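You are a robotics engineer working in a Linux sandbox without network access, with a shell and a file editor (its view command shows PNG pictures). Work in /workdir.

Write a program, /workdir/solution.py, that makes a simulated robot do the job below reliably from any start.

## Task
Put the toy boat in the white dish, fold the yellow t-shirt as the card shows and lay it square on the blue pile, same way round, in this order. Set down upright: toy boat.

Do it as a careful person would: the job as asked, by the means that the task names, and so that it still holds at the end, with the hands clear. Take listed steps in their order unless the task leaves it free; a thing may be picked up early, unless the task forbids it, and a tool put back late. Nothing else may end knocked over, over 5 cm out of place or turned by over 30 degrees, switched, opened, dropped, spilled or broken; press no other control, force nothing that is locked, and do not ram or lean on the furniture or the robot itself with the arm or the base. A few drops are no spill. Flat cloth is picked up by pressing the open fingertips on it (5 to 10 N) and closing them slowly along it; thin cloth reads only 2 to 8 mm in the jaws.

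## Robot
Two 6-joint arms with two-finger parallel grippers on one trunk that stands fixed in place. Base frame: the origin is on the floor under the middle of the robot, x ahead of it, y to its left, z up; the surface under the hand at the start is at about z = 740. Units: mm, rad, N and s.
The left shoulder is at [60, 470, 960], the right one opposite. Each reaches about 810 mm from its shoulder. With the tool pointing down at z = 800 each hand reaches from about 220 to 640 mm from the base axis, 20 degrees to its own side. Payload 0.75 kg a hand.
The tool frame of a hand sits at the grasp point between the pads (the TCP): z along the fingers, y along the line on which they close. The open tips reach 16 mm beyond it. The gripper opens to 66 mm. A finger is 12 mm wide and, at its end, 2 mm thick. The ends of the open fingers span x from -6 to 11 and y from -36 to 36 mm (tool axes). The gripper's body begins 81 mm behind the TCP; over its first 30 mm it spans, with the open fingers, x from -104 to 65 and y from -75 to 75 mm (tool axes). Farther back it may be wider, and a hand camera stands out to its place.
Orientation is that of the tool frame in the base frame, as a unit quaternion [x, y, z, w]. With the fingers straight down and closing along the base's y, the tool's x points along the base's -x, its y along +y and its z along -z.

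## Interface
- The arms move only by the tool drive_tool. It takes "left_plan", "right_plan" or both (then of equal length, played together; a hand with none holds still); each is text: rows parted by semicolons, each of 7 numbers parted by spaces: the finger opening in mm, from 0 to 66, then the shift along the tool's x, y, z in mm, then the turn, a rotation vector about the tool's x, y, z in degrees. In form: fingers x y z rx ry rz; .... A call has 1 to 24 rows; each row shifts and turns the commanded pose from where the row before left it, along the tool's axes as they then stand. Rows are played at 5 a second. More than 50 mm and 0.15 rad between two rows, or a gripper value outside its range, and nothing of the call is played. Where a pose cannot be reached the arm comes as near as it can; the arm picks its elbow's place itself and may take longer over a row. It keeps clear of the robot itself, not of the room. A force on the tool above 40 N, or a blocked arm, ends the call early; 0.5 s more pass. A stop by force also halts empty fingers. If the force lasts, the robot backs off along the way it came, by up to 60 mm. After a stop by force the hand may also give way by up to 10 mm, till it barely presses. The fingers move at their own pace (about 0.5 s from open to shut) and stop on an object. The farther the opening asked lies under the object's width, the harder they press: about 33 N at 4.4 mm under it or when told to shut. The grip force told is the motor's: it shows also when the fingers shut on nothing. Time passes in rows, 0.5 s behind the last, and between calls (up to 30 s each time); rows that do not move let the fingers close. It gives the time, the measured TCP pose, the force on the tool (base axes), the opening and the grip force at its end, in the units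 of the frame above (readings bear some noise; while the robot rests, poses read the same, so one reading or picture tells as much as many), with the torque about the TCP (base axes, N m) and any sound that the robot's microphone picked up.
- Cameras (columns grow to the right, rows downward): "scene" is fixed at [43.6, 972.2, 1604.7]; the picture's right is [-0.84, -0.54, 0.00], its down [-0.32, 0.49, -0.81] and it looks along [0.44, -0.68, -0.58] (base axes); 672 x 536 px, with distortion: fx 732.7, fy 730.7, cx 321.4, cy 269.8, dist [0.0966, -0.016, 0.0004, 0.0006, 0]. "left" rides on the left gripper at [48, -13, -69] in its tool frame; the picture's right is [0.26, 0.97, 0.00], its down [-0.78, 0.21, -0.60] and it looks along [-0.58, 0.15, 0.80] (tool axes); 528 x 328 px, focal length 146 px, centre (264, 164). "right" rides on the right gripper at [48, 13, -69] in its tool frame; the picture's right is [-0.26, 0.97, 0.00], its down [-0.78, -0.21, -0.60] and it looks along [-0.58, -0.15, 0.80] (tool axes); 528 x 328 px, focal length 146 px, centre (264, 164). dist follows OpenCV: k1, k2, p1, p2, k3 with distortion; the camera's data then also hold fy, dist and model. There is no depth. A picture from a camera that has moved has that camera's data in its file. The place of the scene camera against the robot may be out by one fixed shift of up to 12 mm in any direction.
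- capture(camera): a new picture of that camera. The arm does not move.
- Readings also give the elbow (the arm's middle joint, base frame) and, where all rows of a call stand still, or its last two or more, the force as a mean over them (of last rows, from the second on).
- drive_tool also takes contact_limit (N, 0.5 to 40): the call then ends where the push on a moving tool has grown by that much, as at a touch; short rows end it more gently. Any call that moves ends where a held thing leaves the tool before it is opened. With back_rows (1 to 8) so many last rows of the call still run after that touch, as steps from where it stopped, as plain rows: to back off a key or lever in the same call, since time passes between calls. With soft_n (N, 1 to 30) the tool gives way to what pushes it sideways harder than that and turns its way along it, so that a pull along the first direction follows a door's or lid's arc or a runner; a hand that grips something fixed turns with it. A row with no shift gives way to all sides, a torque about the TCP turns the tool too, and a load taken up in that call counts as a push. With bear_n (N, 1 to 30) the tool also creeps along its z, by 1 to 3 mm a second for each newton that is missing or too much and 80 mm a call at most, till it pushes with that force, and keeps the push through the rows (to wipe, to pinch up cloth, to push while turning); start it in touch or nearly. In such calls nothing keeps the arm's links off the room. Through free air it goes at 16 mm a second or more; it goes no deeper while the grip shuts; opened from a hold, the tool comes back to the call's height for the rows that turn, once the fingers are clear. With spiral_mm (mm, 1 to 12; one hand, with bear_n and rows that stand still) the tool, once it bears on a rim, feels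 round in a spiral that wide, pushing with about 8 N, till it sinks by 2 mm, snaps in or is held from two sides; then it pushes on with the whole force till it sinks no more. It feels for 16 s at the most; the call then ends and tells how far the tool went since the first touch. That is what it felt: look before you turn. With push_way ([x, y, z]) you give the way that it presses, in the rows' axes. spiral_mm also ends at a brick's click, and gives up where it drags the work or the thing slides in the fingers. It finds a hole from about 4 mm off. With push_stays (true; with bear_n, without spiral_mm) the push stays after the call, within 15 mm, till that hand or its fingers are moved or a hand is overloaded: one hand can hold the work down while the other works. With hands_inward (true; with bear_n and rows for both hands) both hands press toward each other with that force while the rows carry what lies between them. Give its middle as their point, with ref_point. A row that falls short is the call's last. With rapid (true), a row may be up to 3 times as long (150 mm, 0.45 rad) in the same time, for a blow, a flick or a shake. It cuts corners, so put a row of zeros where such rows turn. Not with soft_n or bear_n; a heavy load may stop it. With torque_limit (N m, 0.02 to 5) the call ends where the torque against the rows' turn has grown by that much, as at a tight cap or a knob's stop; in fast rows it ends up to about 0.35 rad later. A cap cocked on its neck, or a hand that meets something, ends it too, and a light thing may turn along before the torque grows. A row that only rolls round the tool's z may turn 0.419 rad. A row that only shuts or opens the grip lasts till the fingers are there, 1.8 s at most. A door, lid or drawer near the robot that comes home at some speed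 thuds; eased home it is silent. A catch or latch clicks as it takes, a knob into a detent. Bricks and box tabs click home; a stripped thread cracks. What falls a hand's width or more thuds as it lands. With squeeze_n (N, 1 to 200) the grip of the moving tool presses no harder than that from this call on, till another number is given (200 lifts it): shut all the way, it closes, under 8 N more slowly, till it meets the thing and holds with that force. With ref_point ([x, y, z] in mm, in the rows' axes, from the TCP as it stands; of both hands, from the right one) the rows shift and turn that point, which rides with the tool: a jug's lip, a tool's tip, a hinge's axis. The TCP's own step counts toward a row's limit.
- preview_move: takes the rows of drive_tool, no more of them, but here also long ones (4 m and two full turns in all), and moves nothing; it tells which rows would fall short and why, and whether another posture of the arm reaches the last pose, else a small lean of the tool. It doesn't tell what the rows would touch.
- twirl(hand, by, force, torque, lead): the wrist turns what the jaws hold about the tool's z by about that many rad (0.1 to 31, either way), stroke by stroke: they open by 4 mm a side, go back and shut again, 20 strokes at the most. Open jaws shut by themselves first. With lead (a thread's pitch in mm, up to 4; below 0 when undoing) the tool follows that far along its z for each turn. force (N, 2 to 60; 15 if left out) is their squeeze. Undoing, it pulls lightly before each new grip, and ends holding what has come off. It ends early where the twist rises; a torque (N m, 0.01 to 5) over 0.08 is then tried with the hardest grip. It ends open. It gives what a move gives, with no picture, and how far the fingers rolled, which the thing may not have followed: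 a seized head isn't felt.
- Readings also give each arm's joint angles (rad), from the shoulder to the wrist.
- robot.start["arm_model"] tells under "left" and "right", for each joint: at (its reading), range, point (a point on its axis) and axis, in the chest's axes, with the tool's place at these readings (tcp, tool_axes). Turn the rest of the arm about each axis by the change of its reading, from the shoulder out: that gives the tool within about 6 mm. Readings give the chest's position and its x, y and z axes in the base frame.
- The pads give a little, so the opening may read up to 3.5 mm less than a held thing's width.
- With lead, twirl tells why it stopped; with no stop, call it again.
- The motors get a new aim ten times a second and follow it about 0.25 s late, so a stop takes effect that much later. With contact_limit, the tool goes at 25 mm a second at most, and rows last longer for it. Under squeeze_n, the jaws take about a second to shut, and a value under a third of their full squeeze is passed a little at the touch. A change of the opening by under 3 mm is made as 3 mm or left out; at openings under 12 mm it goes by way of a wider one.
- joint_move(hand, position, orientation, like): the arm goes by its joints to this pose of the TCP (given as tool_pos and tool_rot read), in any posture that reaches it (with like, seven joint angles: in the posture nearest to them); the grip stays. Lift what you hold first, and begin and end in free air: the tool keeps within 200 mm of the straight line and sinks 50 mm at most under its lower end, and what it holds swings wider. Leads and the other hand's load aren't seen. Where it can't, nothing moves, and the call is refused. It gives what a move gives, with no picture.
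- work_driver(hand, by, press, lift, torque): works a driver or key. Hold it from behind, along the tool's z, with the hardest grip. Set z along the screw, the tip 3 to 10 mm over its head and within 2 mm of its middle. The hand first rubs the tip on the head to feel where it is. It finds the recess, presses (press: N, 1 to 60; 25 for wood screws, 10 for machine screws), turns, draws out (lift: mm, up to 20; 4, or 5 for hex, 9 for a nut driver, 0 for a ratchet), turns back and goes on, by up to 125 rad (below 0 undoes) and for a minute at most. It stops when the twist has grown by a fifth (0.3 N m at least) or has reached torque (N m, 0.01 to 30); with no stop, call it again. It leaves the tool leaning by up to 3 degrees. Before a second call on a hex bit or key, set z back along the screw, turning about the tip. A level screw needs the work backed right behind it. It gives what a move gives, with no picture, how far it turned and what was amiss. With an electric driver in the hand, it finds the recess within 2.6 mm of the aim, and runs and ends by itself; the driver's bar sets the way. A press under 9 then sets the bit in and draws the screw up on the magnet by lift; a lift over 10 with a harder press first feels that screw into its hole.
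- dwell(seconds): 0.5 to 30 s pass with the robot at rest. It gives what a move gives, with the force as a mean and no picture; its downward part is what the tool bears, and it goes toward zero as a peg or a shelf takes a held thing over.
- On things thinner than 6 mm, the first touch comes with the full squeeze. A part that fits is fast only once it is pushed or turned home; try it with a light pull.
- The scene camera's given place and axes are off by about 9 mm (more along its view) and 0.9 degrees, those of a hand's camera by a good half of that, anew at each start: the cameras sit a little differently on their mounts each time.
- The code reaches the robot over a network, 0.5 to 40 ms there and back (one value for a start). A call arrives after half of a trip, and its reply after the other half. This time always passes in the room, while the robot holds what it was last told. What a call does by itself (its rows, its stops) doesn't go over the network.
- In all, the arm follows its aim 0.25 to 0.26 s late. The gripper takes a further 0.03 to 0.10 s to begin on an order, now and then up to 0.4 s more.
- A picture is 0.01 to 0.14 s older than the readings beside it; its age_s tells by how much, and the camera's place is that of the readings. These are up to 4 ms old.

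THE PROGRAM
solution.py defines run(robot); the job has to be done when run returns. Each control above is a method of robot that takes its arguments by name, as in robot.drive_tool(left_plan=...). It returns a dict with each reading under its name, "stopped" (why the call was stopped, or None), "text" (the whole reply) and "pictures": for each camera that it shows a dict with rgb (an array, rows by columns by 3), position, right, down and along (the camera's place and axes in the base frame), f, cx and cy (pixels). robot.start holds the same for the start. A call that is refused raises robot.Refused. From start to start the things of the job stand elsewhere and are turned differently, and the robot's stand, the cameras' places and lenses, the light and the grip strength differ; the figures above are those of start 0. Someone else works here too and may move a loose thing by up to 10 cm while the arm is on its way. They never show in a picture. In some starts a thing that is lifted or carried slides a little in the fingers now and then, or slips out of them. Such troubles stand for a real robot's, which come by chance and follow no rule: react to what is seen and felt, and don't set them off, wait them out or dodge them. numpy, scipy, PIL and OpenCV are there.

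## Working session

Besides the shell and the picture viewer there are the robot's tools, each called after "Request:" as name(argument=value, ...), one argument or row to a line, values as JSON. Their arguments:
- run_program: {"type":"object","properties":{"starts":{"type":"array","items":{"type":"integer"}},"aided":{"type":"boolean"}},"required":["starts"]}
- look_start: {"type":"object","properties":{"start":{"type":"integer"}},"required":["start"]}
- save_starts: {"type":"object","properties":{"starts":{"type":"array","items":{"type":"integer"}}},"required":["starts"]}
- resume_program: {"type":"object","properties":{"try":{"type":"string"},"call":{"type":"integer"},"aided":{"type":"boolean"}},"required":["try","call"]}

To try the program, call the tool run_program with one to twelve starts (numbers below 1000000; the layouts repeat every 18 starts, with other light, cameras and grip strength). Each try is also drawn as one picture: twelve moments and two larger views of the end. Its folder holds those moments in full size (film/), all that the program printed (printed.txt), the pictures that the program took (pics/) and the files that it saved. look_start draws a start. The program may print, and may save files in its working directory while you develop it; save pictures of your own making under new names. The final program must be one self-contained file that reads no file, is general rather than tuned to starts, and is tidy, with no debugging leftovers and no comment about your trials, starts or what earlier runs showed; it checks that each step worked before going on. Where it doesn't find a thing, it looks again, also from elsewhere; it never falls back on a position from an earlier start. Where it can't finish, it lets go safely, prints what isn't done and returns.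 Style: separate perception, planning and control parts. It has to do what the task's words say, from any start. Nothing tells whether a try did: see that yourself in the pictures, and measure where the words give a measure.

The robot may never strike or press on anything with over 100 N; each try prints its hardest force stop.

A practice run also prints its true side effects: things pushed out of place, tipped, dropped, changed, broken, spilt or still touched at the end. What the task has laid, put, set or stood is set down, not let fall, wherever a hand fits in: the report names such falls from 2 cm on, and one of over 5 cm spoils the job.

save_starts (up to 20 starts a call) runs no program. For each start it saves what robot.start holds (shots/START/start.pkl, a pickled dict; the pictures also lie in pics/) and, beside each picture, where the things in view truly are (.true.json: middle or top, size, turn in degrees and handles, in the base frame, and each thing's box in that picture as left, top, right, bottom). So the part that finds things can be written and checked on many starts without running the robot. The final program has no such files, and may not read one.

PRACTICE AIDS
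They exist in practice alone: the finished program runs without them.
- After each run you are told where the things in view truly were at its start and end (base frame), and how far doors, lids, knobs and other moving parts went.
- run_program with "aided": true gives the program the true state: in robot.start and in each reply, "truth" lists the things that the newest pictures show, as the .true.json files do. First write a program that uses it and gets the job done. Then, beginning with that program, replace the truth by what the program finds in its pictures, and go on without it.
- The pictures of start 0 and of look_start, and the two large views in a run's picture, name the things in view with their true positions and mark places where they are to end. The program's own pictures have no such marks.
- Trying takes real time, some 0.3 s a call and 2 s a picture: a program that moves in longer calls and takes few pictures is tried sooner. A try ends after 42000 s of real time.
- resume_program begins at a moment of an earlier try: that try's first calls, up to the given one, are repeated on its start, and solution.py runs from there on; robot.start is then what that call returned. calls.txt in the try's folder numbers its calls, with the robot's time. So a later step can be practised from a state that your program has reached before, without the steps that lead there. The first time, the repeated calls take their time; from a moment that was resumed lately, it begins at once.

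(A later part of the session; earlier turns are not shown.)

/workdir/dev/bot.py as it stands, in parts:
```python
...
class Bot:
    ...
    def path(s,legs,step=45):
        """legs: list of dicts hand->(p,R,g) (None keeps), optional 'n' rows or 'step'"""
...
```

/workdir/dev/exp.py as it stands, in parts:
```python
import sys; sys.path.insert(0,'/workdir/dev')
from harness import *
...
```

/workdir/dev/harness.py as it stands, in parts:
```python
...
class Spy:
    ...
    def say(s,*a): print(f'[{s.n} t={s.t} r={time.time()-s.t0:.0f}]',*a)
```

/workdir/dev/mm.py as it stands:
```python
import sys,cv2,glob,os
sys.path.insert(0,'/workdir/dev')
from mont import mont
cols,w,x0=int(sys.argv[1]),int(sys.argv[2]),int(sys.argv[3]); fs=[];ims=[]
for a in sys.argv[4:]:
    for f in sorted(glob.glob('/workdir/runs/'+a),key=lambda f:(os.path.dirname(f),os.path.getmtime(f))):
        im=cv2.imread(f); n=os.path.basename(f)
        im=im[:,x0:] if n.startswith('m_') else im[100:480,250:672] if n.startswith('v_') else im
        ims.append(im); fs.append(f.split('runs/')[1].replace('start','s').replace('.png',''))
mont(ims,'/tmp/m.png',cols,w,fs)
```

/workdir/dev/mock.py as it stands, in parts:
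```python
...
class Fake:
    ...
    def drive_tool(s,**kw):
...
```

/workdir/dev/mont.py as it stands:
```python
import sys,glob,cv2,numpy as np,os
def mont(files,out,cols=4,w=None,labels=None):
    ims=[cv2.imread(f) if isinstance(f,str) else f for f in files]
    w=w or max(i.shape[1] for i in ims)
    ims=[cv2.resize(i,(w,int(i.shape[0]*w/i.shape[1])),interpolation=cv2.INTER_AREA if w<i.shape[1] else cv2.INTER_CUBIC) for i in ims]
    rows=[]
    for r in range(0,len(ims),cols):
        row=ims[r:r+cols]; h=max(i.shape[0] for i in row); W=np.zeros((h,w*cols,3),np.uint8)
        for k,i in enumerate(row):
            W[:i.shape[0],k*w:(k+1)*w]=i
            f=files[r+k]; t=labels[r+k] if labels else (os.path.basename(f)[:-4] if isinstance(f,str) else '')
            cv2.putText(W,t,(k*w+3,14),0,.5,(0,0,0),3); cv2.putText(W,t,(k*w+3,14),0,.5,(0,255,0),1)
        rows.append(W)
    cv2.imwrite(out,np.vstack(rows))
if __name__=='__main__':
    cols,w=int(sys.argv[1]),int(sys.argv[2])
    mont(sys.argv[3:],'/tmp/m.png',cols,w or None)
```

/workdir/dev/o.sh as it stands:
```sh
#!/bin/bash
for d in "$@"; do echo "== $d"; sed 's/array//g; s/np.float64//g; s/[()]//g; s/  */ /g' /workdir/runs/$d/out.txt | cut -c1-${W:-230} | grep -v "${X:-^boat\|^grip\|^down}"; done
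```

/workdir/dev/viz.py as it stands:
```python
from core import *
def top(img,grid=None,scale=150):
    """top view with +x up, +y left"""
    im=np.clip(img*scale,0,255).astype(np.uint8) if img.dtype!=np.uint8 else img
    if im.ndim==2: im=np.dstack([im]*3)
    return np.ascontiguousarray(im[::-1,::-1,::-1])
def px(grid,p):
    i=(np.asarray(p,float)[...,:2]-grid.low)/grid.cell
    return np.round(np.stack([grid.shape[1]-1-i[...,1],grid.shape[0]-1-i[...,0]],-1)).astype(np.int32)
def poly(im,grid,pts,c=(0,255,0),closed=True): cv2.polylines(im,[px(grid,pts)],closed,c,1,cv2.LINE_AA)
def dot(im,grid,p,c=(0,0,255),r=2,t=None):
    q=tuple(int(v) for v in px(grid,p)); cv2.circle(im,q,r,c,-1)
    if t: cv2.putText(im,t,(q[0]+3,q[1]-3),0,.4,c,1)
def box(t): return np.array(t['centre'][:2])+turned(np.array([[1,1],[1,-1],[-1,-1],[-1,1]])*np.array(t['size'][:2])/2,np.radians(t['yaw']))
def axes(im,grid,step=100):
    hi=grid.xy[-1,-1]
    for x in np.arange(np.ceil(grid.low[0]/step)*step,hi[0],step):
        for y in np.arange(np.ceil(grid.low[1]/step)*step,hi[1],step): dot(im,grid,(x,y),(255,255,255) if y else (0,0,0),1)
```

Request:
run_program(
  starts=[0,1,2,3,4,5,6,7,8,11,14,16],
  aided=true,
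)

```text
start 0: the program ran to its end; ended at 152 s after 117 calls; force stops 0; side effects: none; picture: runs/020_start0/film.png
truly, at the start (base frame, mm): toy boat middle [544.0, -12.0, 757.0], turned -153.0 degrees; white dish top [562.0, 216.0, 745.0], turned -91.0 degrees; yellow t-shirt middle [347.0, -12.0, 768.0], its own corners (two of the hem, then the upper outer ends) [[291.0, 22.0, 742.0], [296.0, -70.0, 742.0], [319.0, -104.0, 741.0], [326.0, 79.0, 741.0]], the middle of its top edge [439.0, -57.0, 742.0], 21% lying open; folded blue t-shirt middle [356.0, 272.0, 771.0], turned -77.0 degrees; folded blue t-shirt middle [358.0, 270.0, 750.0], turned -80.0 degrees; white dish middle [562.0, 216.0, 751.0], turned -91.0 degrees
truly, at the end (base frame, mm): toy boat middle [567.0, 216.0, 762.0], turned 153.0 degrees; white dish top [562.0, 216.0, 745.0], turned -91.0 degrees; yellow t-shirt middle [444.0, -160.0, 747.0], its own corners (two of the hem, then the upper outer ends) [[545.0, 61.0, 749.0], [310.0, 7.0, 742.0], [230.0, -280.0, 742.0], [673.0, -198.0, 747.0]], the middle of its top edge [470.0, -334.0, 742.0], 80% lying open; folded blue t-shirt middle [356.0, 272.0, 771.0], turned -77.0 degrees; folded blue t-shirt middle [358.0, 270.0, 750.0], turned -80.0 degrees; white dish middle [562.0, 216.0, 751.0], turned -91.0 degrees

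start 1: the program ran to its end; ended at 96 s after 80 calls; force stops 0; side effects: none; picture: runs/020_start1/film.png
truly, at the start (base frame, mm): toy boat middle [510.0, -177.0, 757.0], turned 29.0 degrees; white dish top [571.0, 226.0, 745.0], turned -113.0 degrees; yellow t-shirt middle [418.0, -13.0, 768.0], its own corners (two of the hem, then the upper outer ends) [[352.0, -5.0, 742.0], [395.0, -87.0, 742.0], [429.0, -109.0, 741.0], [361.0, 61.0, 741.0]], the middle of its top edge [519.0, -17.0, 742.0], 20% lying open; folded blue t-shirt middle [344.0, 288.0, 771.0], turned -94.0 degrees; folded blue t-shirt middle [342.0, 276.0, 750.0], turned -96.0 degrees; white dish middle [571.0, 226.0, 751.0], turned -113.0 degrees
truly, at the end (base frame, mm): toy boat middle [575.0, 227.0, 762.0], turned -26.0 degrees; white dish top [571.0, 226.0, 745.0], turned -113.0 degrees; yellow t-shirt middle [415.0, -7.0, 765.0], its own corners (two of the hem, then the upper outer ends) [[353.0, -5.0, 742.0], [400.0, -90.0, 747.0], [443.0, -106.0, 741.0], [361.0, 61.0, 741.0]], the middle of its top edge [527.0, -18.0, 743.0], 22% lying open; folded blue t-shirt middle [344.0, 288.0, 771.0], turned -94.0 degrees; folded blue t-shirt middle [342.0, 276.0, 750.0], turned -96.0 degrees; white dish middle [571.0, 226.0, 751.0], turned -113.0 degrees

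start 2: the program ran to its end; ended at 153 s after 115 calls; force stops 0; side effects: none; picture: runs/020_start2/film.png
truly, at the start (base frame, mm): toy boat middle [470.0, -258.0, 757.0], turned 90.0 degrees; white dish top [627.0, 130.0, 745.0], turned -109.0 degrees; yellow t-shirt middle [367.0, -85.0, 768.0], its own corners (two of the hem, then the upper outer ends) [[309.0, -55.0, 742.0], [319.0, -146.0, 742.0], [343.0, -179.0, 741.0], [341.0, 5.0, 741.0]], the middle of its top edge [461.0, -126.0, 742.0], 20% lying open; folded blue t-shirt middle [360.0, 198.0, 771.0], turned -80.0 degrees; folded blue t-shirt middle [362.0, 196.0, 750.0], turned -82.0 degrees; white dish middle [627.0, 130.0, 751.0], turned -109.0 degrees
truly, at the end (base frame, mm): toy boat middle [635.0, 130.0, 762.0], turned -31.0 degrees; white dish top [627.0, 130.0, 745.0], turned -109.0 degrees; yellow t-shirt middle [410.0, -173.0, 750.0], its own corners (two of the hem, then the upper outer ends) [[652.0, -123.0, 742.0], [475.0, -59.0, 747.0], [216.0, -129.0, 744.0], [414.0, -245.0, 741.0]], the middle of its top edge [245.0, -237.0, 744.0], 69% lying open; folded blue t-shirt middle [360.0, 198.0, 771.0], turned -80.0 degrees; folded blue t-shirt middle [362.0, 196.0, 750.0], turned -82.0 degrees; folding card middle [814.0, -28.0, 872.0], turned -86.0 degrees; white dish middle [627.0, 130.0, 751.0], turned -109.0 degrees

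start 3: the program ran to its end; ended at 143 s after 105 calls; force stops 0; side effects: none; picture: runs/020_start3/film.png
truly, at the start (base frame, mm): toy boat middle [537.0, -186.0, 757.0], turned 161.0 degrees; white dish top [529.0, 100.0, 745.0], turned -86.0 degrees; yellow t-shirt middle [341.0, -30.0, 768.0], its own corners (two of the hem, then the upper outer ends) [[278.0, -13.0, 742.0], [308.0, -100.0, 742.0], [338.0, -127.0, 741.0], [296.0, 52.0, 741.0]], the middle of its top edge [441.0, -49.0, 742.0], 20% lying open; folded blue t-shirt middle [320.0, 261.0, 771.0], turned -92.0 degrees; folded blue t-shirt middle [318.0, 251.0, 750.0], turned -94.0 degrees; white dish middle [529.0, 100.0, 751.0], turned -86.0 degrees; folding card middle [754.0, -13.0, 872.0], turned -83.0 degrees
truly, at the end (base frame, mm): toy boat middle [536.0, 98.0, 762.0], turned -39.0 degrees; white dish top [529.0, 101.0, 745.0], turned -86.0 degrees; yellow t-shirt middle [397.0, -208.0, 750.0], its own corners (two of the hem, then the upper outer ends) [[579.0, -85.0, 742.0], [522.0, -104.0, 744.0], [252.0, -242.0, 760.0], [378.0, -185.0, 741.0]], the middle of its top edge [237.0, -274.0, 749.0], 60% lying open; folded blue t-shirt middle [320.0, 261.0, 771.0], turned -92.0 degrees; folded blue t-shirt middle [318.0, 251.0, 750.0], turned -94.0 degrees; folding card middle [754.0, -13.0, 872.0], turned -83.0 degrees; white dish middle [529.0, 101.0, 751.0], turned -86.0 degrees

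start 4: the program ran to its end; ended at 126 s after 94 calls; force stops 0; side effects: none; picture: runs/020_start4/film.png
truly, at the start (base frame, mm): toy boat middle [478.0, -294.0, 757.0], turned 48.0 degrees; white dish top [644.0, -90.0, 745.0], turned -106.0 degrees; yellow t-shirt middle [288.0, -103.0, 768.0], its own corners (two of the hem, then the upper outer ends) [[265.0, -41.0, 742.0], [211.0, -115.0, 742.0], [207.0, -156.0, 741.0], [329.0, -19.0, 741.0]], the middle of its top edge [329.0, -196.0, 742.0], 21% lying open; folded blue t-shirt middle [547.0, 131.0, 771.0], turned -133.0 degrees; folded blue t-shirt middle [540.0, 125.0, 750.0], turned -136.0 degrees; folding card middle [712.0, -322.0, 872.0], turned -131.0 degrees; white dish middle [644.0, -90.0, 751.0], turned -106.0 degrees
truly, at the end (base frame, mm): toy boat middle [648.0, -85.0, 762.0], turned 16.0 degrees; white dish top [644.0, -90.0, 745.0], turned -106.0 degrees; yellow t-shirt middle [394.0, -208.0, 750.0], its own corners (two of the hem, then the upper outer ends) [[577.0, -130.0, 742.0], [544.0, -63.0, 749.0], [250.0, -247.0, 774.0], [385.0, -228.0, 741.0]], the middle of its top edge [223.0, -273.0, 752.0], 64% lying open; white dish middle [644.0, -90.0, 751.0], turned -106.0 degrees; folding card middle [712.0, -322.0, 872.0], turned -131.0 degrees; folded blue t-shirt middle [551.0, 139.0, 771.0], turned -134.0 degrees; folded blue t-shirt middle [542.0, 130.0, 750.0], turned -136.0 degrees

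start 5: the program ran to its end; ended at 143 s after 107 calls; force stops 0; side effects: none; picture: runs/020_start5/film.png
truly, at the start (base frame, mm): toy boat middle [421.0, -201.0, 757.0], turned -129.0 degrees; white dish top [651.0, 177.0, 745.0], turned -124.0 degrees; yellow t-shirt middle [362.0, -39.0, 768.0], its own corners (two of the hem, then the upper outer ends) [[301.0, -14.0, 742.0], [320.0, -104.0, 742.0], [347.0, -134.0, 741.0], [327.0, 48.0, 741.0]], the middle of its top edge [459.0, -70.0, 742.0], 20% lying open; folded blue t-shirt middle [342.0, 315.0, 771.0], turned -92.0 degrees; folded blue t-shirt middle [341.0, 305.0, 750.0], turned -94.0 degrees; white dish middle [651.0, 177.0, 751.0], turned -124.0 degrees
truly, at the end (base frame, mm): toy boat middle [654.0, 179.0, 762.0], turned 154.0 degrees; white dish top [650.0, 177.0, 745.0], turned -123.0 degrees; yellow t-shirt middle [477.0, -138.0, 747.0], its own corners (two of the hem, then the upper outer ends) [[450.0, -9.0, 742.0], [377.0, 70.0, 742.0], [249.0, -203.0, 749.0], [678.0, -240.0, 744.0]], the middle of its top edge [473.0, -320.0, 742.0], 74% lying open; folded blue t-shirt middle [342.0, 315.0, 771.0], turned -92.0 degrees; folded blue t-shirt middle [341.0, 305.0, 750.0], turned -94.0 degrees

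start 6: the program ran to its end; ended at 152 s after 107 calls; force stops 0; side effects: none; picture: runs/020_start6/film.png
truly, at the start (base frame, mm): toy boat middle [507.0, -210.0, 757.0], turned 146.0 degrees; white dish top [580.0, 152.0, 745.0], turned -73.0 degrees; yellow t-shirt middle [397.0, -60.0, 768.0], its own corners (two of the hem, then the upper outer ends) [[341.0, -26.0, 742.0], [346.0, -118.0, 742.0], [369.0, -152.0, 741.0], [376.0, 31.0, 741.0]], the middle of its top edge [489.0, -105.0, 742.0], 20% lying open; folded blue t-shirt middle [350.0, 206.0, 771.0], turned -94.0 degrees; folded blue t-shirt middle [348.0, 194.0, 750.0], turned -96.0 degrees
truly, at the end (base frame, mm): toy boat middle [573.0, 164.0, 762.0], turned 149.0 degrees; white dish top [580.0, 155.0, 745.0], turned -73.0 degrees; yellow t-shirt middle [468.0, -151.0, 750.0], its own corners (two of the hem, then the upper outer ends) [[498.0, -8.0, 744.0], [450.0, 37.0, 758.0], [228.0, -185.0, 751.0], [680.0, -227.0, 742.0]], the middle of its top edge [441.0, -312.0, 742.0], 68% lying open; folded blue t-shirt middle [350.0, 206.0, 771.0], turned -94.0 degrees; folded blue t-shirt middle [348.0, 194.0, 750.0], turned -96.0 degrees; white dish middle [580.0, 155.0, 751.0], turned -73.0 degrees

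start 7: the program ran to its end; ended at 136 s after 104 calls; force stops 1, the hardest at 70 N; side effects: none; picture: runs/020_start7/film.png
truly, at the start (base frame, mm): toy boat middle [415.0, -81.0, 757.0], turned -151.0 degrees; white dish top [664.0, 261.0, 745.0], turned -88.0 degrees; yellow t-shirt middle [339.0, 81.0, 768.0], its own corners (two of the hem, then the upper outer ends) [[286.0, 119.0, 742.0], [284.0, 27.0, 742.0], [303.0, -9.0, 741.0], [325.0, 173.0, 741.0]], the middle of its top edge [426.0, 29.0, 742.0], 21% lying open; folded blue t-shirt middle [396.0, 371.0, 771.0], turned -107.0 degrees; folded blue t-shirt middle [391.0, 363.0, 750.0], turned -110.0 degrees; white dish middle [664.0, 261.0, 751.0], turned -88.0 degrees
truly, at the end (base frame, mm): toy boat middle [669.0, 261.0, 762.0], turned 161.0 degrees; white dish top [664.0, 261.0, 745.0], turned -88.0 degrees; yellow t-shirt middle [424.0, -318.0, 764.0], its own corners (two of the hem, then the upper outer ends) [[519.0, -341.0, 744.0], [397.0, -270.0, 782.0], [483.0, -254.0, 741.0], [463.0, -461.0, 746.0]], the middle of its top edge [313.0, -296.0, 742.0], 25% lying open; folded blue t-shirt middle [396.0, 371.0, 771.0], turned -107.0 degrees; folded blue t-shirt middle [391.0, 363.0, 750.0], turned -110.0 degrees; white dish middle [664.0, 261.0, 751.0], turned -88.0 degrees

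start 8: the program ran to its end; ended at 143 s after 108 calls; force stops 0; side effects: none; picture: runs/020_start8/film.png
truly, at the start (base frame, mm): toy boat middle [555.0, -153.0, 757.0], turned 97.0 degrees; white dish top [600.0, 291.0, 745.0], turned -94.0 degrees; yellow t-shirt middle [389.0, 104.0, 768.0], its own corners (two of the hem, then the upper outer ends) [[323.0, 110.0, 742.0], [368.0, 30.0, 742.0], [402.0, 9.0, 741.0], [330.0, 177.0, 741.0]], the middle of its top edge [490.0, 102.0, 742.0], 20% lying open; folded blue t-shirt middle [395.0, 403.0, 771.0], turned -99.0 degrees; folded blue t-shirt middle [392.0, 389.0, 750.0], turned -102.0 degrees; white dish middle [600.0, 291.0, 751.0], turned -94.0 degrees
truly, at the end (base frame, mm): toy boat middle [610.0, 290.0, 762.0], turned -18.0 degrees; white dish top [600.0, 291.0, 745.0], turned -94.0 degrees; yellow t-shirt middle [449.0, -133.0, 749.0], its own corners (two of the hem, then the upper outer ends) [[536.0, 74.0, 756.0], [419.0, 6.0, 747.0], [225.0, -204.0, 745.0], [662.0, -207.0, 745.0]], the middle of its top edge [449.0, -305.0, 742.0], 69% lying open; folded blue t-shirt middle [395.0, 403.0, 771.0], turned -99.0 degrees; folded blue t-shirt middle [392.0, 389.0, 750.0], turned -102.0 degrees; white dish middle [600.0, 291.0, 751.0], turned -94.0 degrees

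start 11: the program ran to its end; ended at 149 s after 110 calls; force stops 0; side effects: none; picture: runs/020_start11/film.png
truly, at the start (base frame, mm): toy boat middle [503.0, -167.0, 757.0], turned 130.0 degrees; white dish top [570.0, 132.0, 745.0], turned -58.0 degrees; yellow t-shirt middle [413.0, 27.0, 768.0], its own corners (two of the hem, then the upper outer ends) [[348.0, 20.0, 742.0], [407.0, -50.0, 742.0], [445.0, -64.0, 741.0], [342.0, 87.0, 741.0]], the middle of its top edge [513.0, 45.0, 742.0], 20% lying open; folded blue t-shirt middle [347.0, 306.0, 771.0], turned -90.0 degrees; folded blue t-shirt middle [346.0, 297.0, 750.0], turned -93.0 degrees; white dish middle [570.0, 132.0, 751.0], turned -58.0 degrees
truly, at the end (base frame, mm): toy boat middle [575.0, 128.0, 762.0], turned -67.0 degrees; white dish top [570.0, 132.0, 745.0], turned -58.0 degrees; yellow t-shirt middle [418.0, -192.0, 751.0], its own corners (two of the hem, then the upper outer ends) [[536.0, 6.0, 742.0], [611.0, -131.0, 742.0], [403.0, -309.0, 741.0], [287.0, -229.0, 797.0]], the middle of its top edge [292.0, -289.0, 754.0], 68% lying open; folded blue t-shirt middle [347.0, 306.0, 771.0], turned -90.0 degrees; folded blue t-shirt middle [346.0, 297.0, 750.0], turned -93.0 degrees; white dish middle [570.0, 132.0, 751.0], turned -58.0 degrees

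start 14: the program ran to its end; ended at 147 s after 107 calls; force stops 0; side effects: none; picture: runs/020_start14/film.png
truly, at the start (base frame, mm): toy boat middle [501.0, -267.0, 757.0], turned -68.0 degrees; white dish top [614.0, 88.0, 745.0], turned -115.0 degrees; yellow t-shirt middle [378.0, -110.0, 768.0], its own corners (two of the hem, then the upper outer ends) [[317.0, -84.0, 742.0], [335.0, -175.0, 742.0], [362.0, -205.0, 741.0], [344.0, -23.0, 741.0]], the middle of its top edge [474.0, -142.0, 742.0], 20% lying open; folded blue t-shirt middle [392.0, 160.0, 771.0], turned -91.0 degrees; folded blue t-shirt middle [391.0, 150.0, 750.0], turned -93.0 degrees
truly, at the end (base frame, mm): toy boat middle [614.0, 87.0, 762.0], turned 145.0 degrees; white dish top [614.0, 88.0, 745.0], turned -115.0 degrees; yellow t-shirt middle [418.0, -215.0, 749.0], its own corners (two of the hem, then the upper outer ends) [[617.0, -139.0, 742.0], [569.0, -52.0, 744.0], [253.0, -172.0, 750.0], [418.0, -270.0, 741.0]], the middle of its top edge [236.0, -283.0, 754.0], 67% lying open; folded blue t-shirt middle [392.0, 160.0, 771.0], turned -91.0 degrees; folded blue t-shirt middle [391.0, 150.0, 750.0], turned -93.0 degrees; white dish middle [614.0, 88.0, 751.0], turned -115.0 degrees

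start 16: the program ran to its end; ended at 184 s after 142 calls; force stops 0; side effects: none; picture: runs/020_start16/film.png
truly, at the start (base frame, mm): toy boat middle [470.0, -204.0, 757.0], turned 123.0 degrees; white dish top [562.0, 176.0, 745.0], turned -74.0 degrees; yellow t-shirt middle [422.0, 36.0, 768.0], its own corners (two of the hem, then the upper outer ends) [[369.0, 74.0, 742.0], [366.0, -17.0, 742.0], [386.0, -53.0, 741.0], [409.0, 129.0, 741.0]], the middle of its top edge [509.0, -17.0, 742.0], 21% lying open; folded blue t-shirt middle [345.0, 276.0, 771.0], turned -83.0 degrees; folded blue t-shirt middle [347.0, 271.0, 750.0], turned -86.0 degrees; white dish middle [562.0, 176.0, 751.0], turned -74.0 degrees; folding card middle [761.0, 145.0, 872.0], turned -94.0 degrees
truly, at the end (base frame, mm): toy boat middle [564.0, 179.0, 757.0], turned -63.0 degrees; white dish top [520.0, 262.0, 745.0], turned -65.0 degrees; yellow t-shirt middle [417.0, -165.0, 750.0], its own corners (two of the hem, then the upper outer ends) [[583.0, -81.0, 742.0], [562.0, -12.0, 744.0], [247.0, -147.0, 744.0], [380.0, -169.0, 741.0]], the middle of its top edge [262.0, -229.0, 742.0], 65% lying open; folded blue t-shirt middle [342.0, 278.0, 771.0], turned -80.0 degrees; folded blue t-shirt middle [347.0, 272.0, 750.0], turned -86.0 degrees; white dish middle [520.0, 262.0, 751.0], turned -65.0 degrees
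```

```bash
cd /workdir; python3 dev/mm.py 8 240 120 '020_start[0-5]/m_*.png'; X='^boat\|^grip\|^down\|best_frame\|surveyed\|boat done\|^ File\|Traceback' W=200 dev/o.sh 020_start{0,1,7}; grep -h -A2 bear_n runs/020_start0/texts.log | head -6
```

```text
== 020_start0
[63 t=66.9 r=288] 01heap [[291.0, 22.0, 742.0], [296.0, -70.0, 742.0], [319.0, -104.0, 741.0], [326.0, 79.0, 741.0]] [439.0, -57.0, 742.0] 813.0
 shut 5.6 'right', 0.0, 1.6, [436.5, -67.9, 740. ], [0.3, 5.9, 4.9]
 shut 5.5 'right', 3.6, 4.0, [429.8, -60.5, 740. ], [-1.2, 2.9, 6.3]
[80 t=96.2 r=953] hang [[401.0, 57.0, 868.0], [350.0, 77.0, 900.0], [328.0, 9.0, 1068.0], [435.0, 86.0, 994.0]] [343.0, -13.0, 1157.0] [334. 368.5 982. ] [ 351.3 34.7 1242.4] [65.9, 1.7]
[83 t=102.8 r=1033] 03long [[421.0, -109.0, 742.0], [371.0, -134.0, 747.0], [331.0, -366.0, 746.0], [490.0, -229.0, 742.0]] [376.0, -431.0, 742.0] 793.0
 shut 1.0 'left', 2.3, 32.8, [ 410.3, -108.5, 740. ], [ 3.2, -11. , 5.6]
[91 t=113.5 r=1168] stretch [[556.0, 8.0, 1052.0], [520.0, -20.0, 1028.0], [472.0, -326.0, 919.0], [600.0, -223.0, 834.0]] [540.0, -390.0, 987.0] [ 551.8 13.3 1059.4] [ 545.9 -366.6 1080.8] [2.3, 1.7]
[97 t=122.5 r=1302] 05side [[265.0, 13.0, 751.0], [249.0, -30.0, 742.0], [295.0, -312.0, 742.0], [494.0, -211.0, 748.0]] [317.0, -382.0, 742.0] 785.0
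span 385.6733759988973 hem 314.03463962246667
 shut 2.0 'right', 2.1, 32.3, [ 480. , -204.1, 740. ], [ 2.5, -0.5, 1.2]
[105 t=135.3 r=1444] hem [[159.0, -129.0, 1185.0], [117.0, -74.0, 960.0], [237.0, -271.0, 744.0], [281.0, -390.0, 1182.0]] [314.0, -392.0, 940.0] [ 157.6 -130. 1186.3] [ 290.8 -383. 1183. ] [2.1, 1.9]
fit Framecentre=[ 230., -250.], yaw=0.4886921905584123 Framecentre=[ 254.6, -319. ], yaw=0.6142056801857684 0.4224137931034483
[117 t=151.4 r=1559] 07flat [[545.0, 61.0, 749.0], [310.0, 7.0, 742.0], [230.0, -280.0, 742.0], [673.0, -198.0, 747.0]] [470.0, -334.0, 742.0] 771.0
== 020_start1
[64 t=74.0 r=342] 01heap [[352.0, -5.0, 742.0], [400.0, -90.0, 748.0], [430.0, -107.0, 741.0], [361.0, 61.0, 741.0]] [520.0, -17.0, 742.0] 826.0
 shut 5.6 'right', 4.2, 3.5, [522.3, -25.6, 740. ], [5.3, 6.5, 6.7]
[71 t=87.8 r=651] STOPPED stopped in row 4 right hand: the held thing left the tool; the commanded pose is now the measured one
TEXT the tool's z of: [3.316, -2.618]
chest position: [-0.0, -0.1, 959.9]
chest axes: [[1.0, 0.0, 0.0], [0.0, 1.0, 0.0], [0.0, 0.0, 1.0]]
stopped in row 4 right hand: the held thing left the tool; the commanded pose is now the measured one
 P.lay_longheap,-0.2; P.lay_sideways; P.lay_flatHEM_SPAN
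 ~~~~~~~~~~^^^^^^^^^^^
 hands.carryhands.leg{"right": hands.tips["right"] + UP * 150}, 38, hands.legat0, HANG_Z, 44, Legrows=2
 ~~~~~~~~~~~^^^^^^^^^^^^^^^^^^^^^^^^^^^^^^^^^^^^^^^^^^^^^^^^^^^^^^^^^^^^^^^^^^^^^^^^^^^^^^^^^^^^^^^^^^^^^^^^^^^^^^^
 raise Mishap"the cloth slipped or the move was cut short"
core.Mishap: the cloth slipped or the move was cut short
fit Framecentre=[ 230., -250.], yaw=0.4886921905584123 Framecentre=[ 211. , -289.8], yaw=0.823367503711325 0.25862068965517243
[80 t=96.0 r=668] 02flat [[353.0, -5.0, 742.0], [400.0, -90.0, 747.0], [443.0, -106.0, 741.0], [361.0, 61.0, 741.0]] [527.0, -18.0, 743.0] 825.0
== 020_start7
[61 t=70.6 r=184] 01heap [[286.0, 119.0, 742.0], [284.0, 27.0, 742.0], [304.0, -9.0, 741.0], [325.0, 173.0, 741.0]] [429.0, 34.0, 742.0] 813.0
 shut 1.8 'right', 3.9, 33.2, [432.9, 30.3, 740. ], [2.4, 4.4, 8.6]
[69 t=81.8 r=476] hang [[371.0, 69.0, 863.0], [381.0, 116.0, 899.0], [306.0, 15.0, 1064.0], [441.0, 39.0, 995.0]] [372.0, 12.0, 1209.0] [337. 370.2 986.6] [ 358.7 30.7 1244.5] [66.0, 3.5]
[72 t=88.4 r=664] 03long [[379.0, -115.0, 742.0], [391.0, -121.0, 751.0], [350.0, -419.0, 741.0], [432.0, -273.0, 741.0]] [402.0, -503.0, 745.0] 781.0
 shut 5.6 'left', 4.6, 7.2, [ 372. , -113.9, 740. ], [ 3.6, -12.8, 6. ]
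[80 t=103.7 r=993] stretch [[553.0, 2.0, 1051.0], [565.0, 9.0, 1067.0], [492.0, -291.0, 930.0], [569.0, -259.0, 843.0]] [540.0, -396.0, 1044.0] [ 551.2 12.1 1061.2] [ 549.3 -369.2 1082.6] [4.1, 3.5]
[86 t=112.7 r=1127] 05side [[313.0, 13.0, 745.0], [285.0, 6.0, 763.0], [330.0, -266.0, 741.0], [481.0, -245.0, 750.0]] [277.0, -396.0, 742.0] 775.0
span 385.43406284419456 hem 172.50487073501702
[90 t=118.0 r=1204] STOPPED stopped in row 2 right hand: the force on the tool passed its limit at 70 N the readings are from after the stop; the commanded pose is now the measured one
TEXT ut the tool's z of: [4.014, -1.92]
chest position: [-0.1, 0.0, 959.9]
chest axes: [[1.0, 0.0, 0.0001], [0.0, 1.0, 0.0], [-0.0001, 0.0, 1.0]]
stops so far: 1, the hardest at 70 N
stopped in row 2 right hand: the force on the tool passed its limit at 70 N the readings are from after the stop; the commanded pose is now the measured one
 shut 0.9 'right', 2.1, 32.6, [417.2, -51.1, 740. ], [9.1, 3.8, 3.4]
[93 t=123.9 r=1307] STOPPED stopped in row 15 left hand: the held thing left the tool; the commanded pose is now the measured one
TEXT rn about the tool's z of: [3.665, -2.269]
right joints allow a turn about the tool's z of: [3.316, -2.618]
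chest position: [-0.0, 0.0, 959.9]
chest axes: [[1.0, 0.0, 0.0], [0.0, 1.0, 0.0], [0.0, 0.0, 1.0]]
stops so far: 1, the hardest at 70 N
stopped in row 15 left hand: the held thing left the tool; the commanded pose is now the measured one
 P.lay_longheap,-0.2; P.lay_sideways; P.lay_flatHEM_SPAN
 ~~~~~~~~~~^^^^^^^^^^
 hands.carryhands.leg{hand: tip + UP * 70 for hand, tip in hands.tips.items}, 30,
 ~~~~~~~~~~~^^^^^^^^^^^^^^^^^^^^^^^^^^^^^^^^^^^^^^^^^^^^^^^^^^^^^^^^^^^^^^^^^^^^^^^^^^^^
 hands.legat170, 1120, 40, {"left": frame.yaw - 0.9, "right": frame.yaw + 0.3},
 ^^^^^^^^^^^^^^^^^^^^^^^^^^^^^^^^^^^^^^^^^^^^^^^^^^^^^^^^^^^^^^^^^^^^^^^^^^^^^^^^^^
 hands.legat10, 1205, 36, hands.legat-10, 1190, 12
 ^^^^^^^^^^^^^^^^^^^^^^^^^^^^^^^^^^^^^^^^^^^^^^^^^^^^^^^^^^
 raise Mishap"the cloth slipped or the move was cut short"
core.Mishap: the cloth slipped or the move was cut short
fit Framecentre=[ 230., -250.], yaw=0.4886921905584123 Framecentre=[ 323.2, -320.6], yaw=0.3511787199534158 0.25
[104 t=135.5 r=1357] 06flat [[519.0, -341.0, 744.0], [397.0, -270.0, 782.0], [483.0, -254.0, 741.0], [463.0, -461.0, 746.0]] [313.0, -296.0, 742.0] 823.0
68 drive_tool bear_n | 
69 drive_tool  | 
70 drive_tool  | 
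--
77 drive_tool bear_n | 
78 drive_tool  | 
```

View /tmp/m.png

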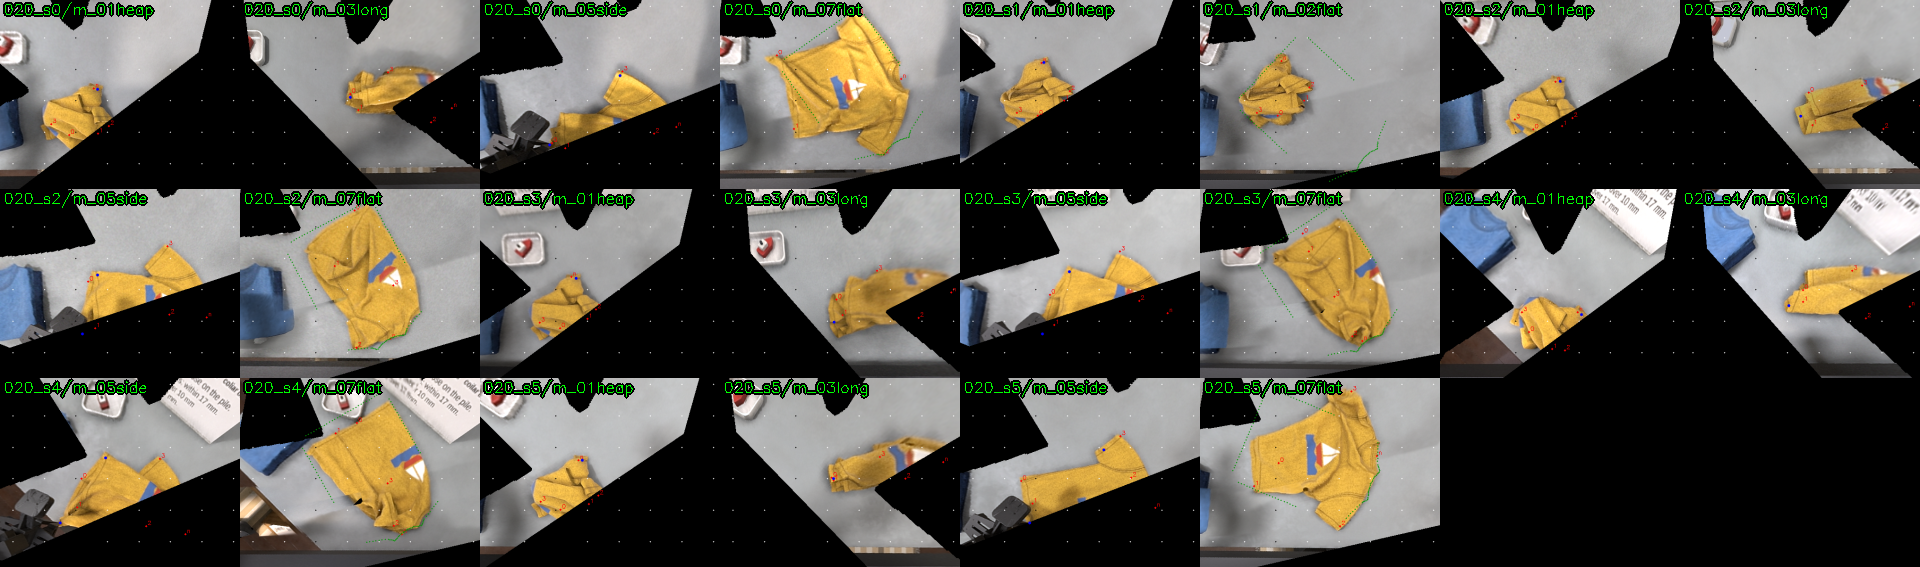

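```bash
cd /workdir; python3 dev/mm.py 8 240 120 '020_start[678]/m_*.png' '020_start1[146]/m_*.png'; python3 - <<'E'
import json,glob,numpy as np
from scipy.spatial.transform import Rotation as Ro
for f in sorted(glob.glob('runs/020_*')):
    L=[json.loads(l) for l in open(f'{f}/calls.log')]; o=[]
    for a,b,c in zip(L,L[1:],L[2:]):
        if 'bear_n' in a['kw']:
            h=[h for h in('left','right') if h+'_plan' in b['kw']][0]; R=Ro.from_quat(a['r'][h+'_tool_rot']).as_matrix()
            F=np.array(a['r'][h+'_mean force']); F2=np.array(b['r'][h+'_wrist_force'])
            o.append('%s %.1fs o%.1f g%.0f>%.0f Fz%.0f>%.0f l%.2f'%(h[0],b['r']['time_s']-a['r']['time_s'],b['r'][h+'_opening'],b['r'][h+'_grasp_force'],c['r'][h+'_grasp_force'],F[2],F2[2],np.arccos(-R[2,2])))
    print(f[9:],' | '.join(o))
L=[json.loads(l) for l in open('runs/020_start7/calls.log')]
for l in L[86:91]: print(l['n'],str(l['kw'])[:150],[(l['r'][h+'_tool_pos'],l['r'][h+'_wrist_force']) for h in('left','right')])
E
```

```text
start0 r 5.6s o0.0 g2>0 Fz10>9 l0.02 | r 5.5s o3.6 g4>33 Fz12>7 l0.03 | l 1.0s o2.3 g33>33 Fz8>9 l0.67 | r 2.0s o2.1 g32>33 Fz10>10 l0.02
start1 r 5.6s o4.2 g4>21 Fz9>8 l0.38
start11 r 1.3s o6.8 g19>15 Fz12>10 l0.64 | l 5.5s o3.4 g4>22 Fz12>10 l0.87 | r 5.6s o4.6 g4>22 Fz10>10 l0.03
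start14 r 5.5s o3.6 g10>9 Fz10>10 l0.04 | l 5.5s o2.5 g6>6 Fz9>7 l0.68 | r 1.4s o2.3 g34>33 Fz9>8 l0.04
start16 r 5.6s o3.4 g11>9 Fz11>9 l0.35 | l 1.7s o3.4 g33>33 Fz10>8 l0.36 | r 1.6s o1.9 g33>33 Fz11>9 l0.08
start2 r 1.6s o0.0 g26>0 Fz10>10 l0.04 | r 5.5s o4.0 g6>33 Fz12>8 l0.04 | l 5.6s o4.6 g6>33 Fz9>7 l0.71 | r 0.9s o2.0 g33>33 Fz11>11 l0.04
start3 r 5.5s o3.1 g10>9 Fz9>9 l0.08 | l 5.5s o3.7 g3>22 Fz8>7 l0.42 | r 5.6s o4.1 g3>22 Fz9>10 l0.09
start4 r 5.5s o3.8 g6>5 Fz10>8 l0.03 | l 0.9s o2.5 g32>33 Fz11>10 l0.50 | r 5.5s o3.5 g5>33 Fz9>10 l0.05
start5 r 1.7s o3.1 g27>27 Fz10>8 l0.06 | l 5.5s o2.9 g4>3 Fz11>9 l0.67 | r 5.6s o4.2 g8>7 Fz10>8 l0.05
start6 r 5.5s o2.0 g8>7 Fz9>9 l0.05 | l 5.5s o3.6 g4>26 Fz10>9 l0.54 | r 5.6s o3.2 g6>5 Fz10>10 l0.06
start7 r 1.8s o3.9 g33>33 Fz11>8 l0.24 | l 5.6s o4.6 g7>6 Fz9>6 l0.61 | r 0.9s o2.1 g33>33 Fz5>10 l0.02
start8 r 5.5s o5.7 g7>5 Fz12>9 l0.72 | l 0.9s o3.0 g33>33 Fz10>8 l0.50 | r 1.5s o1.9 g33>33 Fz10>9 l0.03
87 {'right_plan': '66.0 -5.20 18.51 41.61 -0.351 0.639 -10.926;32.0 -14.28 26.30 59.55 -0.542 1.020 -17.032;32.0 -22.37 20.21 59.42 -0.558 1.051 -17.050; [([262.2, 11.4, 765.7], [0.4, 0.2, -0.7]), ([417.0, -70.3, 793.6], [-10.0, -13.8, 5.8])]
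88 {'right_plan': '32.0 -0.10 -0.63 12.97 0.004 0.007 0.024;32.0 -0.11 -0.63 12.98 0.005 0.007 0.023'} [([258.6, 17.0, 758.6], [0.0, 0.6, -3.5]), ([420.5, -67.3, 779.5], [-5.3, -9.5, 16.2])]
89 {'right_plan': '32.0 -6.40 2.59 8.44 0.229 0.154 -0.507'} [([258.3, 18.0, 758.1], [0.1, 1.5, -3.6]), ([423.1, -64.9, 778.4], [-3.5, -10.5, 21.2])]
90 {'right_plan': '32.0 -0.02 -0.25 8.00 0.002 0.004 0.011;32.0 -0.02 -0.26 7.99 0.003 0.003 0.009'} [([259.0, 14.6, 759.8], [2.7, -4.5, -0.4]), ([423.3, -61.2, 760.3], [-0.9, -1.5, 0.3])]
91 {'right_plan': '32.0 -0.00 -0.00 0.00 0.000 -0.000 -0.000;32.0 -0.00 -0.00 0.00 0.000 -0.000 -0.000;32.0 -0.00 -0.00 0.00 0.000 -0.000 -0.000;32.0 -0. [([258.9, 14.6, 759.8], [2.2, -5.3, -0.4]), ([425.0, -59.3, 760.6], [-4.1, -5.8, 9.8])]
```

View /tmp/m.png

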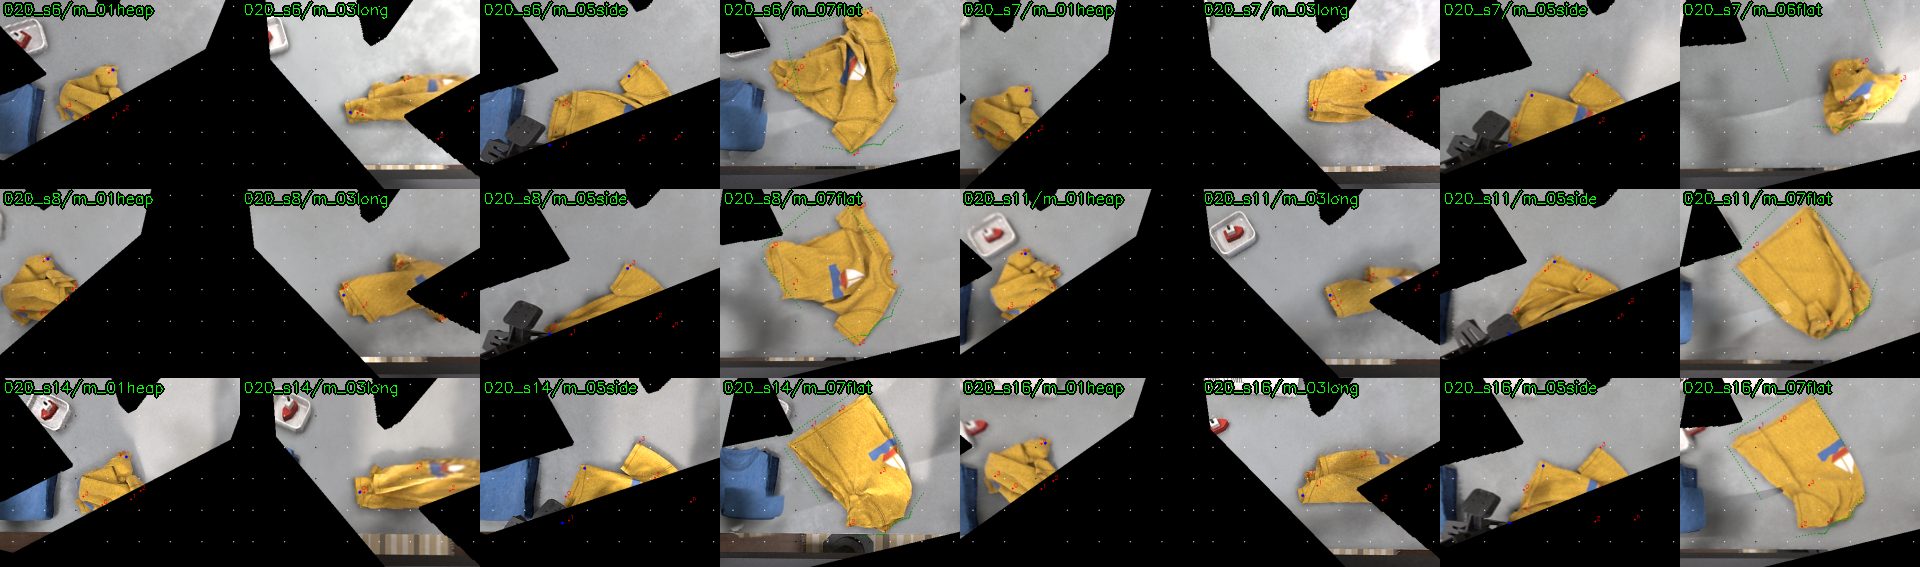

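```bash
cd /workdir; grep -n bear_n runs/020_start4/texts.log | head -1; cat > solution.py <<'E'
import sys; sys.path.insert(0,'/workdir/dev')
from exp import *
def run(robot):
    R=Spy(robot)
    def d(p,**k):
        r=R.drive_tool(right_plan=p,**k); R.say(p[:60],k,r['right_opening'],r['right_grasp_force'],r['right_tool_pos'],r['right_wrist_force'],r['text'][r['text'].find('chest axes')+60:][:300])
    d(';'.join('%d 0 0 -0.3 0 0 0'%o for o in (24,16,8,0,0)))
    d('0 0 0 -10 0 0 0;0 0 0 -10 0 0 0')
    d('0 0 0 0 0 0 0')
E
```

```text
31:54 drive_tool bear_n | 
```

Request:
resume_program(
  try="020_start4",
  call=54,
  aided=true,
)

```text
start 4: the program ran to its end; ended at 61 s after 3 calls; force stops 0; side effects: child tee is still touched; picture: runs/021_start4/film.png
truly, at the start (base frame, mm): toy boat middle [478.0, -294.0, 757.0], turned 48.0 degrees; white dish top [644.0, -90.0, 745.0], turned -106.0 degrees; yellow t-shirt middle [288.0, -103.0, 768.0], its own corners (two of the hem, then the upper outer ends) [[265.0, -41.0, 742.0], [211.0, -115.0, 742.0], [207.0, -156.0, 741.0], [329.0, -19.0, 741.0]], the middle of its top edge [329.0, -196.0, 742.0], 21% lying open; folded blue t-shirt middle [547.0, 131.0, 771.0], turned -133.0 degrees; folded blue t-shirt middle [540.0, 125.0, 750.0], turned -136.0 degrees; folding card middle [712.0, -322.0, 872.0], turned -131.0 degrees; white dish middle [644.0, -90.0, 751.0], turned -106.0 degrees
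truly, at the end (base frame, mm): toy boat middle [648.0, -85.0, 762.0], turned 16.0 degrees; white dish top [644.0, -90.0, 745.0], turned -106.0 degrees; yellow t-shirt middle [291.0, -112.0, 765.0], its own corners (two of the hem, then the upper outer ends) [[266.0, -46.0, 742.0], [212.0, -121.0, 742.0], [210.0, -162.0, 741.0], [331.0, -22.0, 741.0]], the middle of its top edge [312.0, -217.0, 741.0], 21% lying open; white dish middle [644.0, -90.0, 751.0], turned -106.0 degrees; folded blue t-shirt middle [547.0, 131.0, 771.0], turned -133.0 degrees; folded blue t-shirt middle [540.0, 125.0, 750.0], turned -136.0 degrees; folding card middle [712.0, -322.0, 872.0], turned -131.0 degrees
```

```bash
cd /workdir; X=zzz W=400 dev/o.sh 021_start4; sed -n 52,57p runs/020_start4/calls.txt
```

```text
== 021_start4
[1 t=59.3 r=26] 24 0 0 -0.3 0 0 0;16 0 0 -0.3 0 0 0;8 0 0 -0.3 0 0 0;0 0 0 - {} 2.5 31.2 [321.2, -206.8, 762.0] [1.3, 1.7, 5.2] 01, 0.0001, 1.0]]
[2 t=60.2 r=36] 0 0 0 -10 0 0 0;0 0 0 -10 0 0 0 {} 2.5 31.1 [317.6, -210.5, 773.1] [4.8, 5.2, -5.5] 0]]
[3 t=60.9 r=42] 0 0 0 0 0 0 0 {} 2.5 30.5 [317.3, -210.8, 773.6] [4.7, 4.4, -4.8] 0]]
52 54.8 s drive_tool
53 55.7 s drive_tool
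54 57.0 s drive_tool
55 62.5 s drive_tool
56 66.2 s drive_tool
57 66.2 s capture
```

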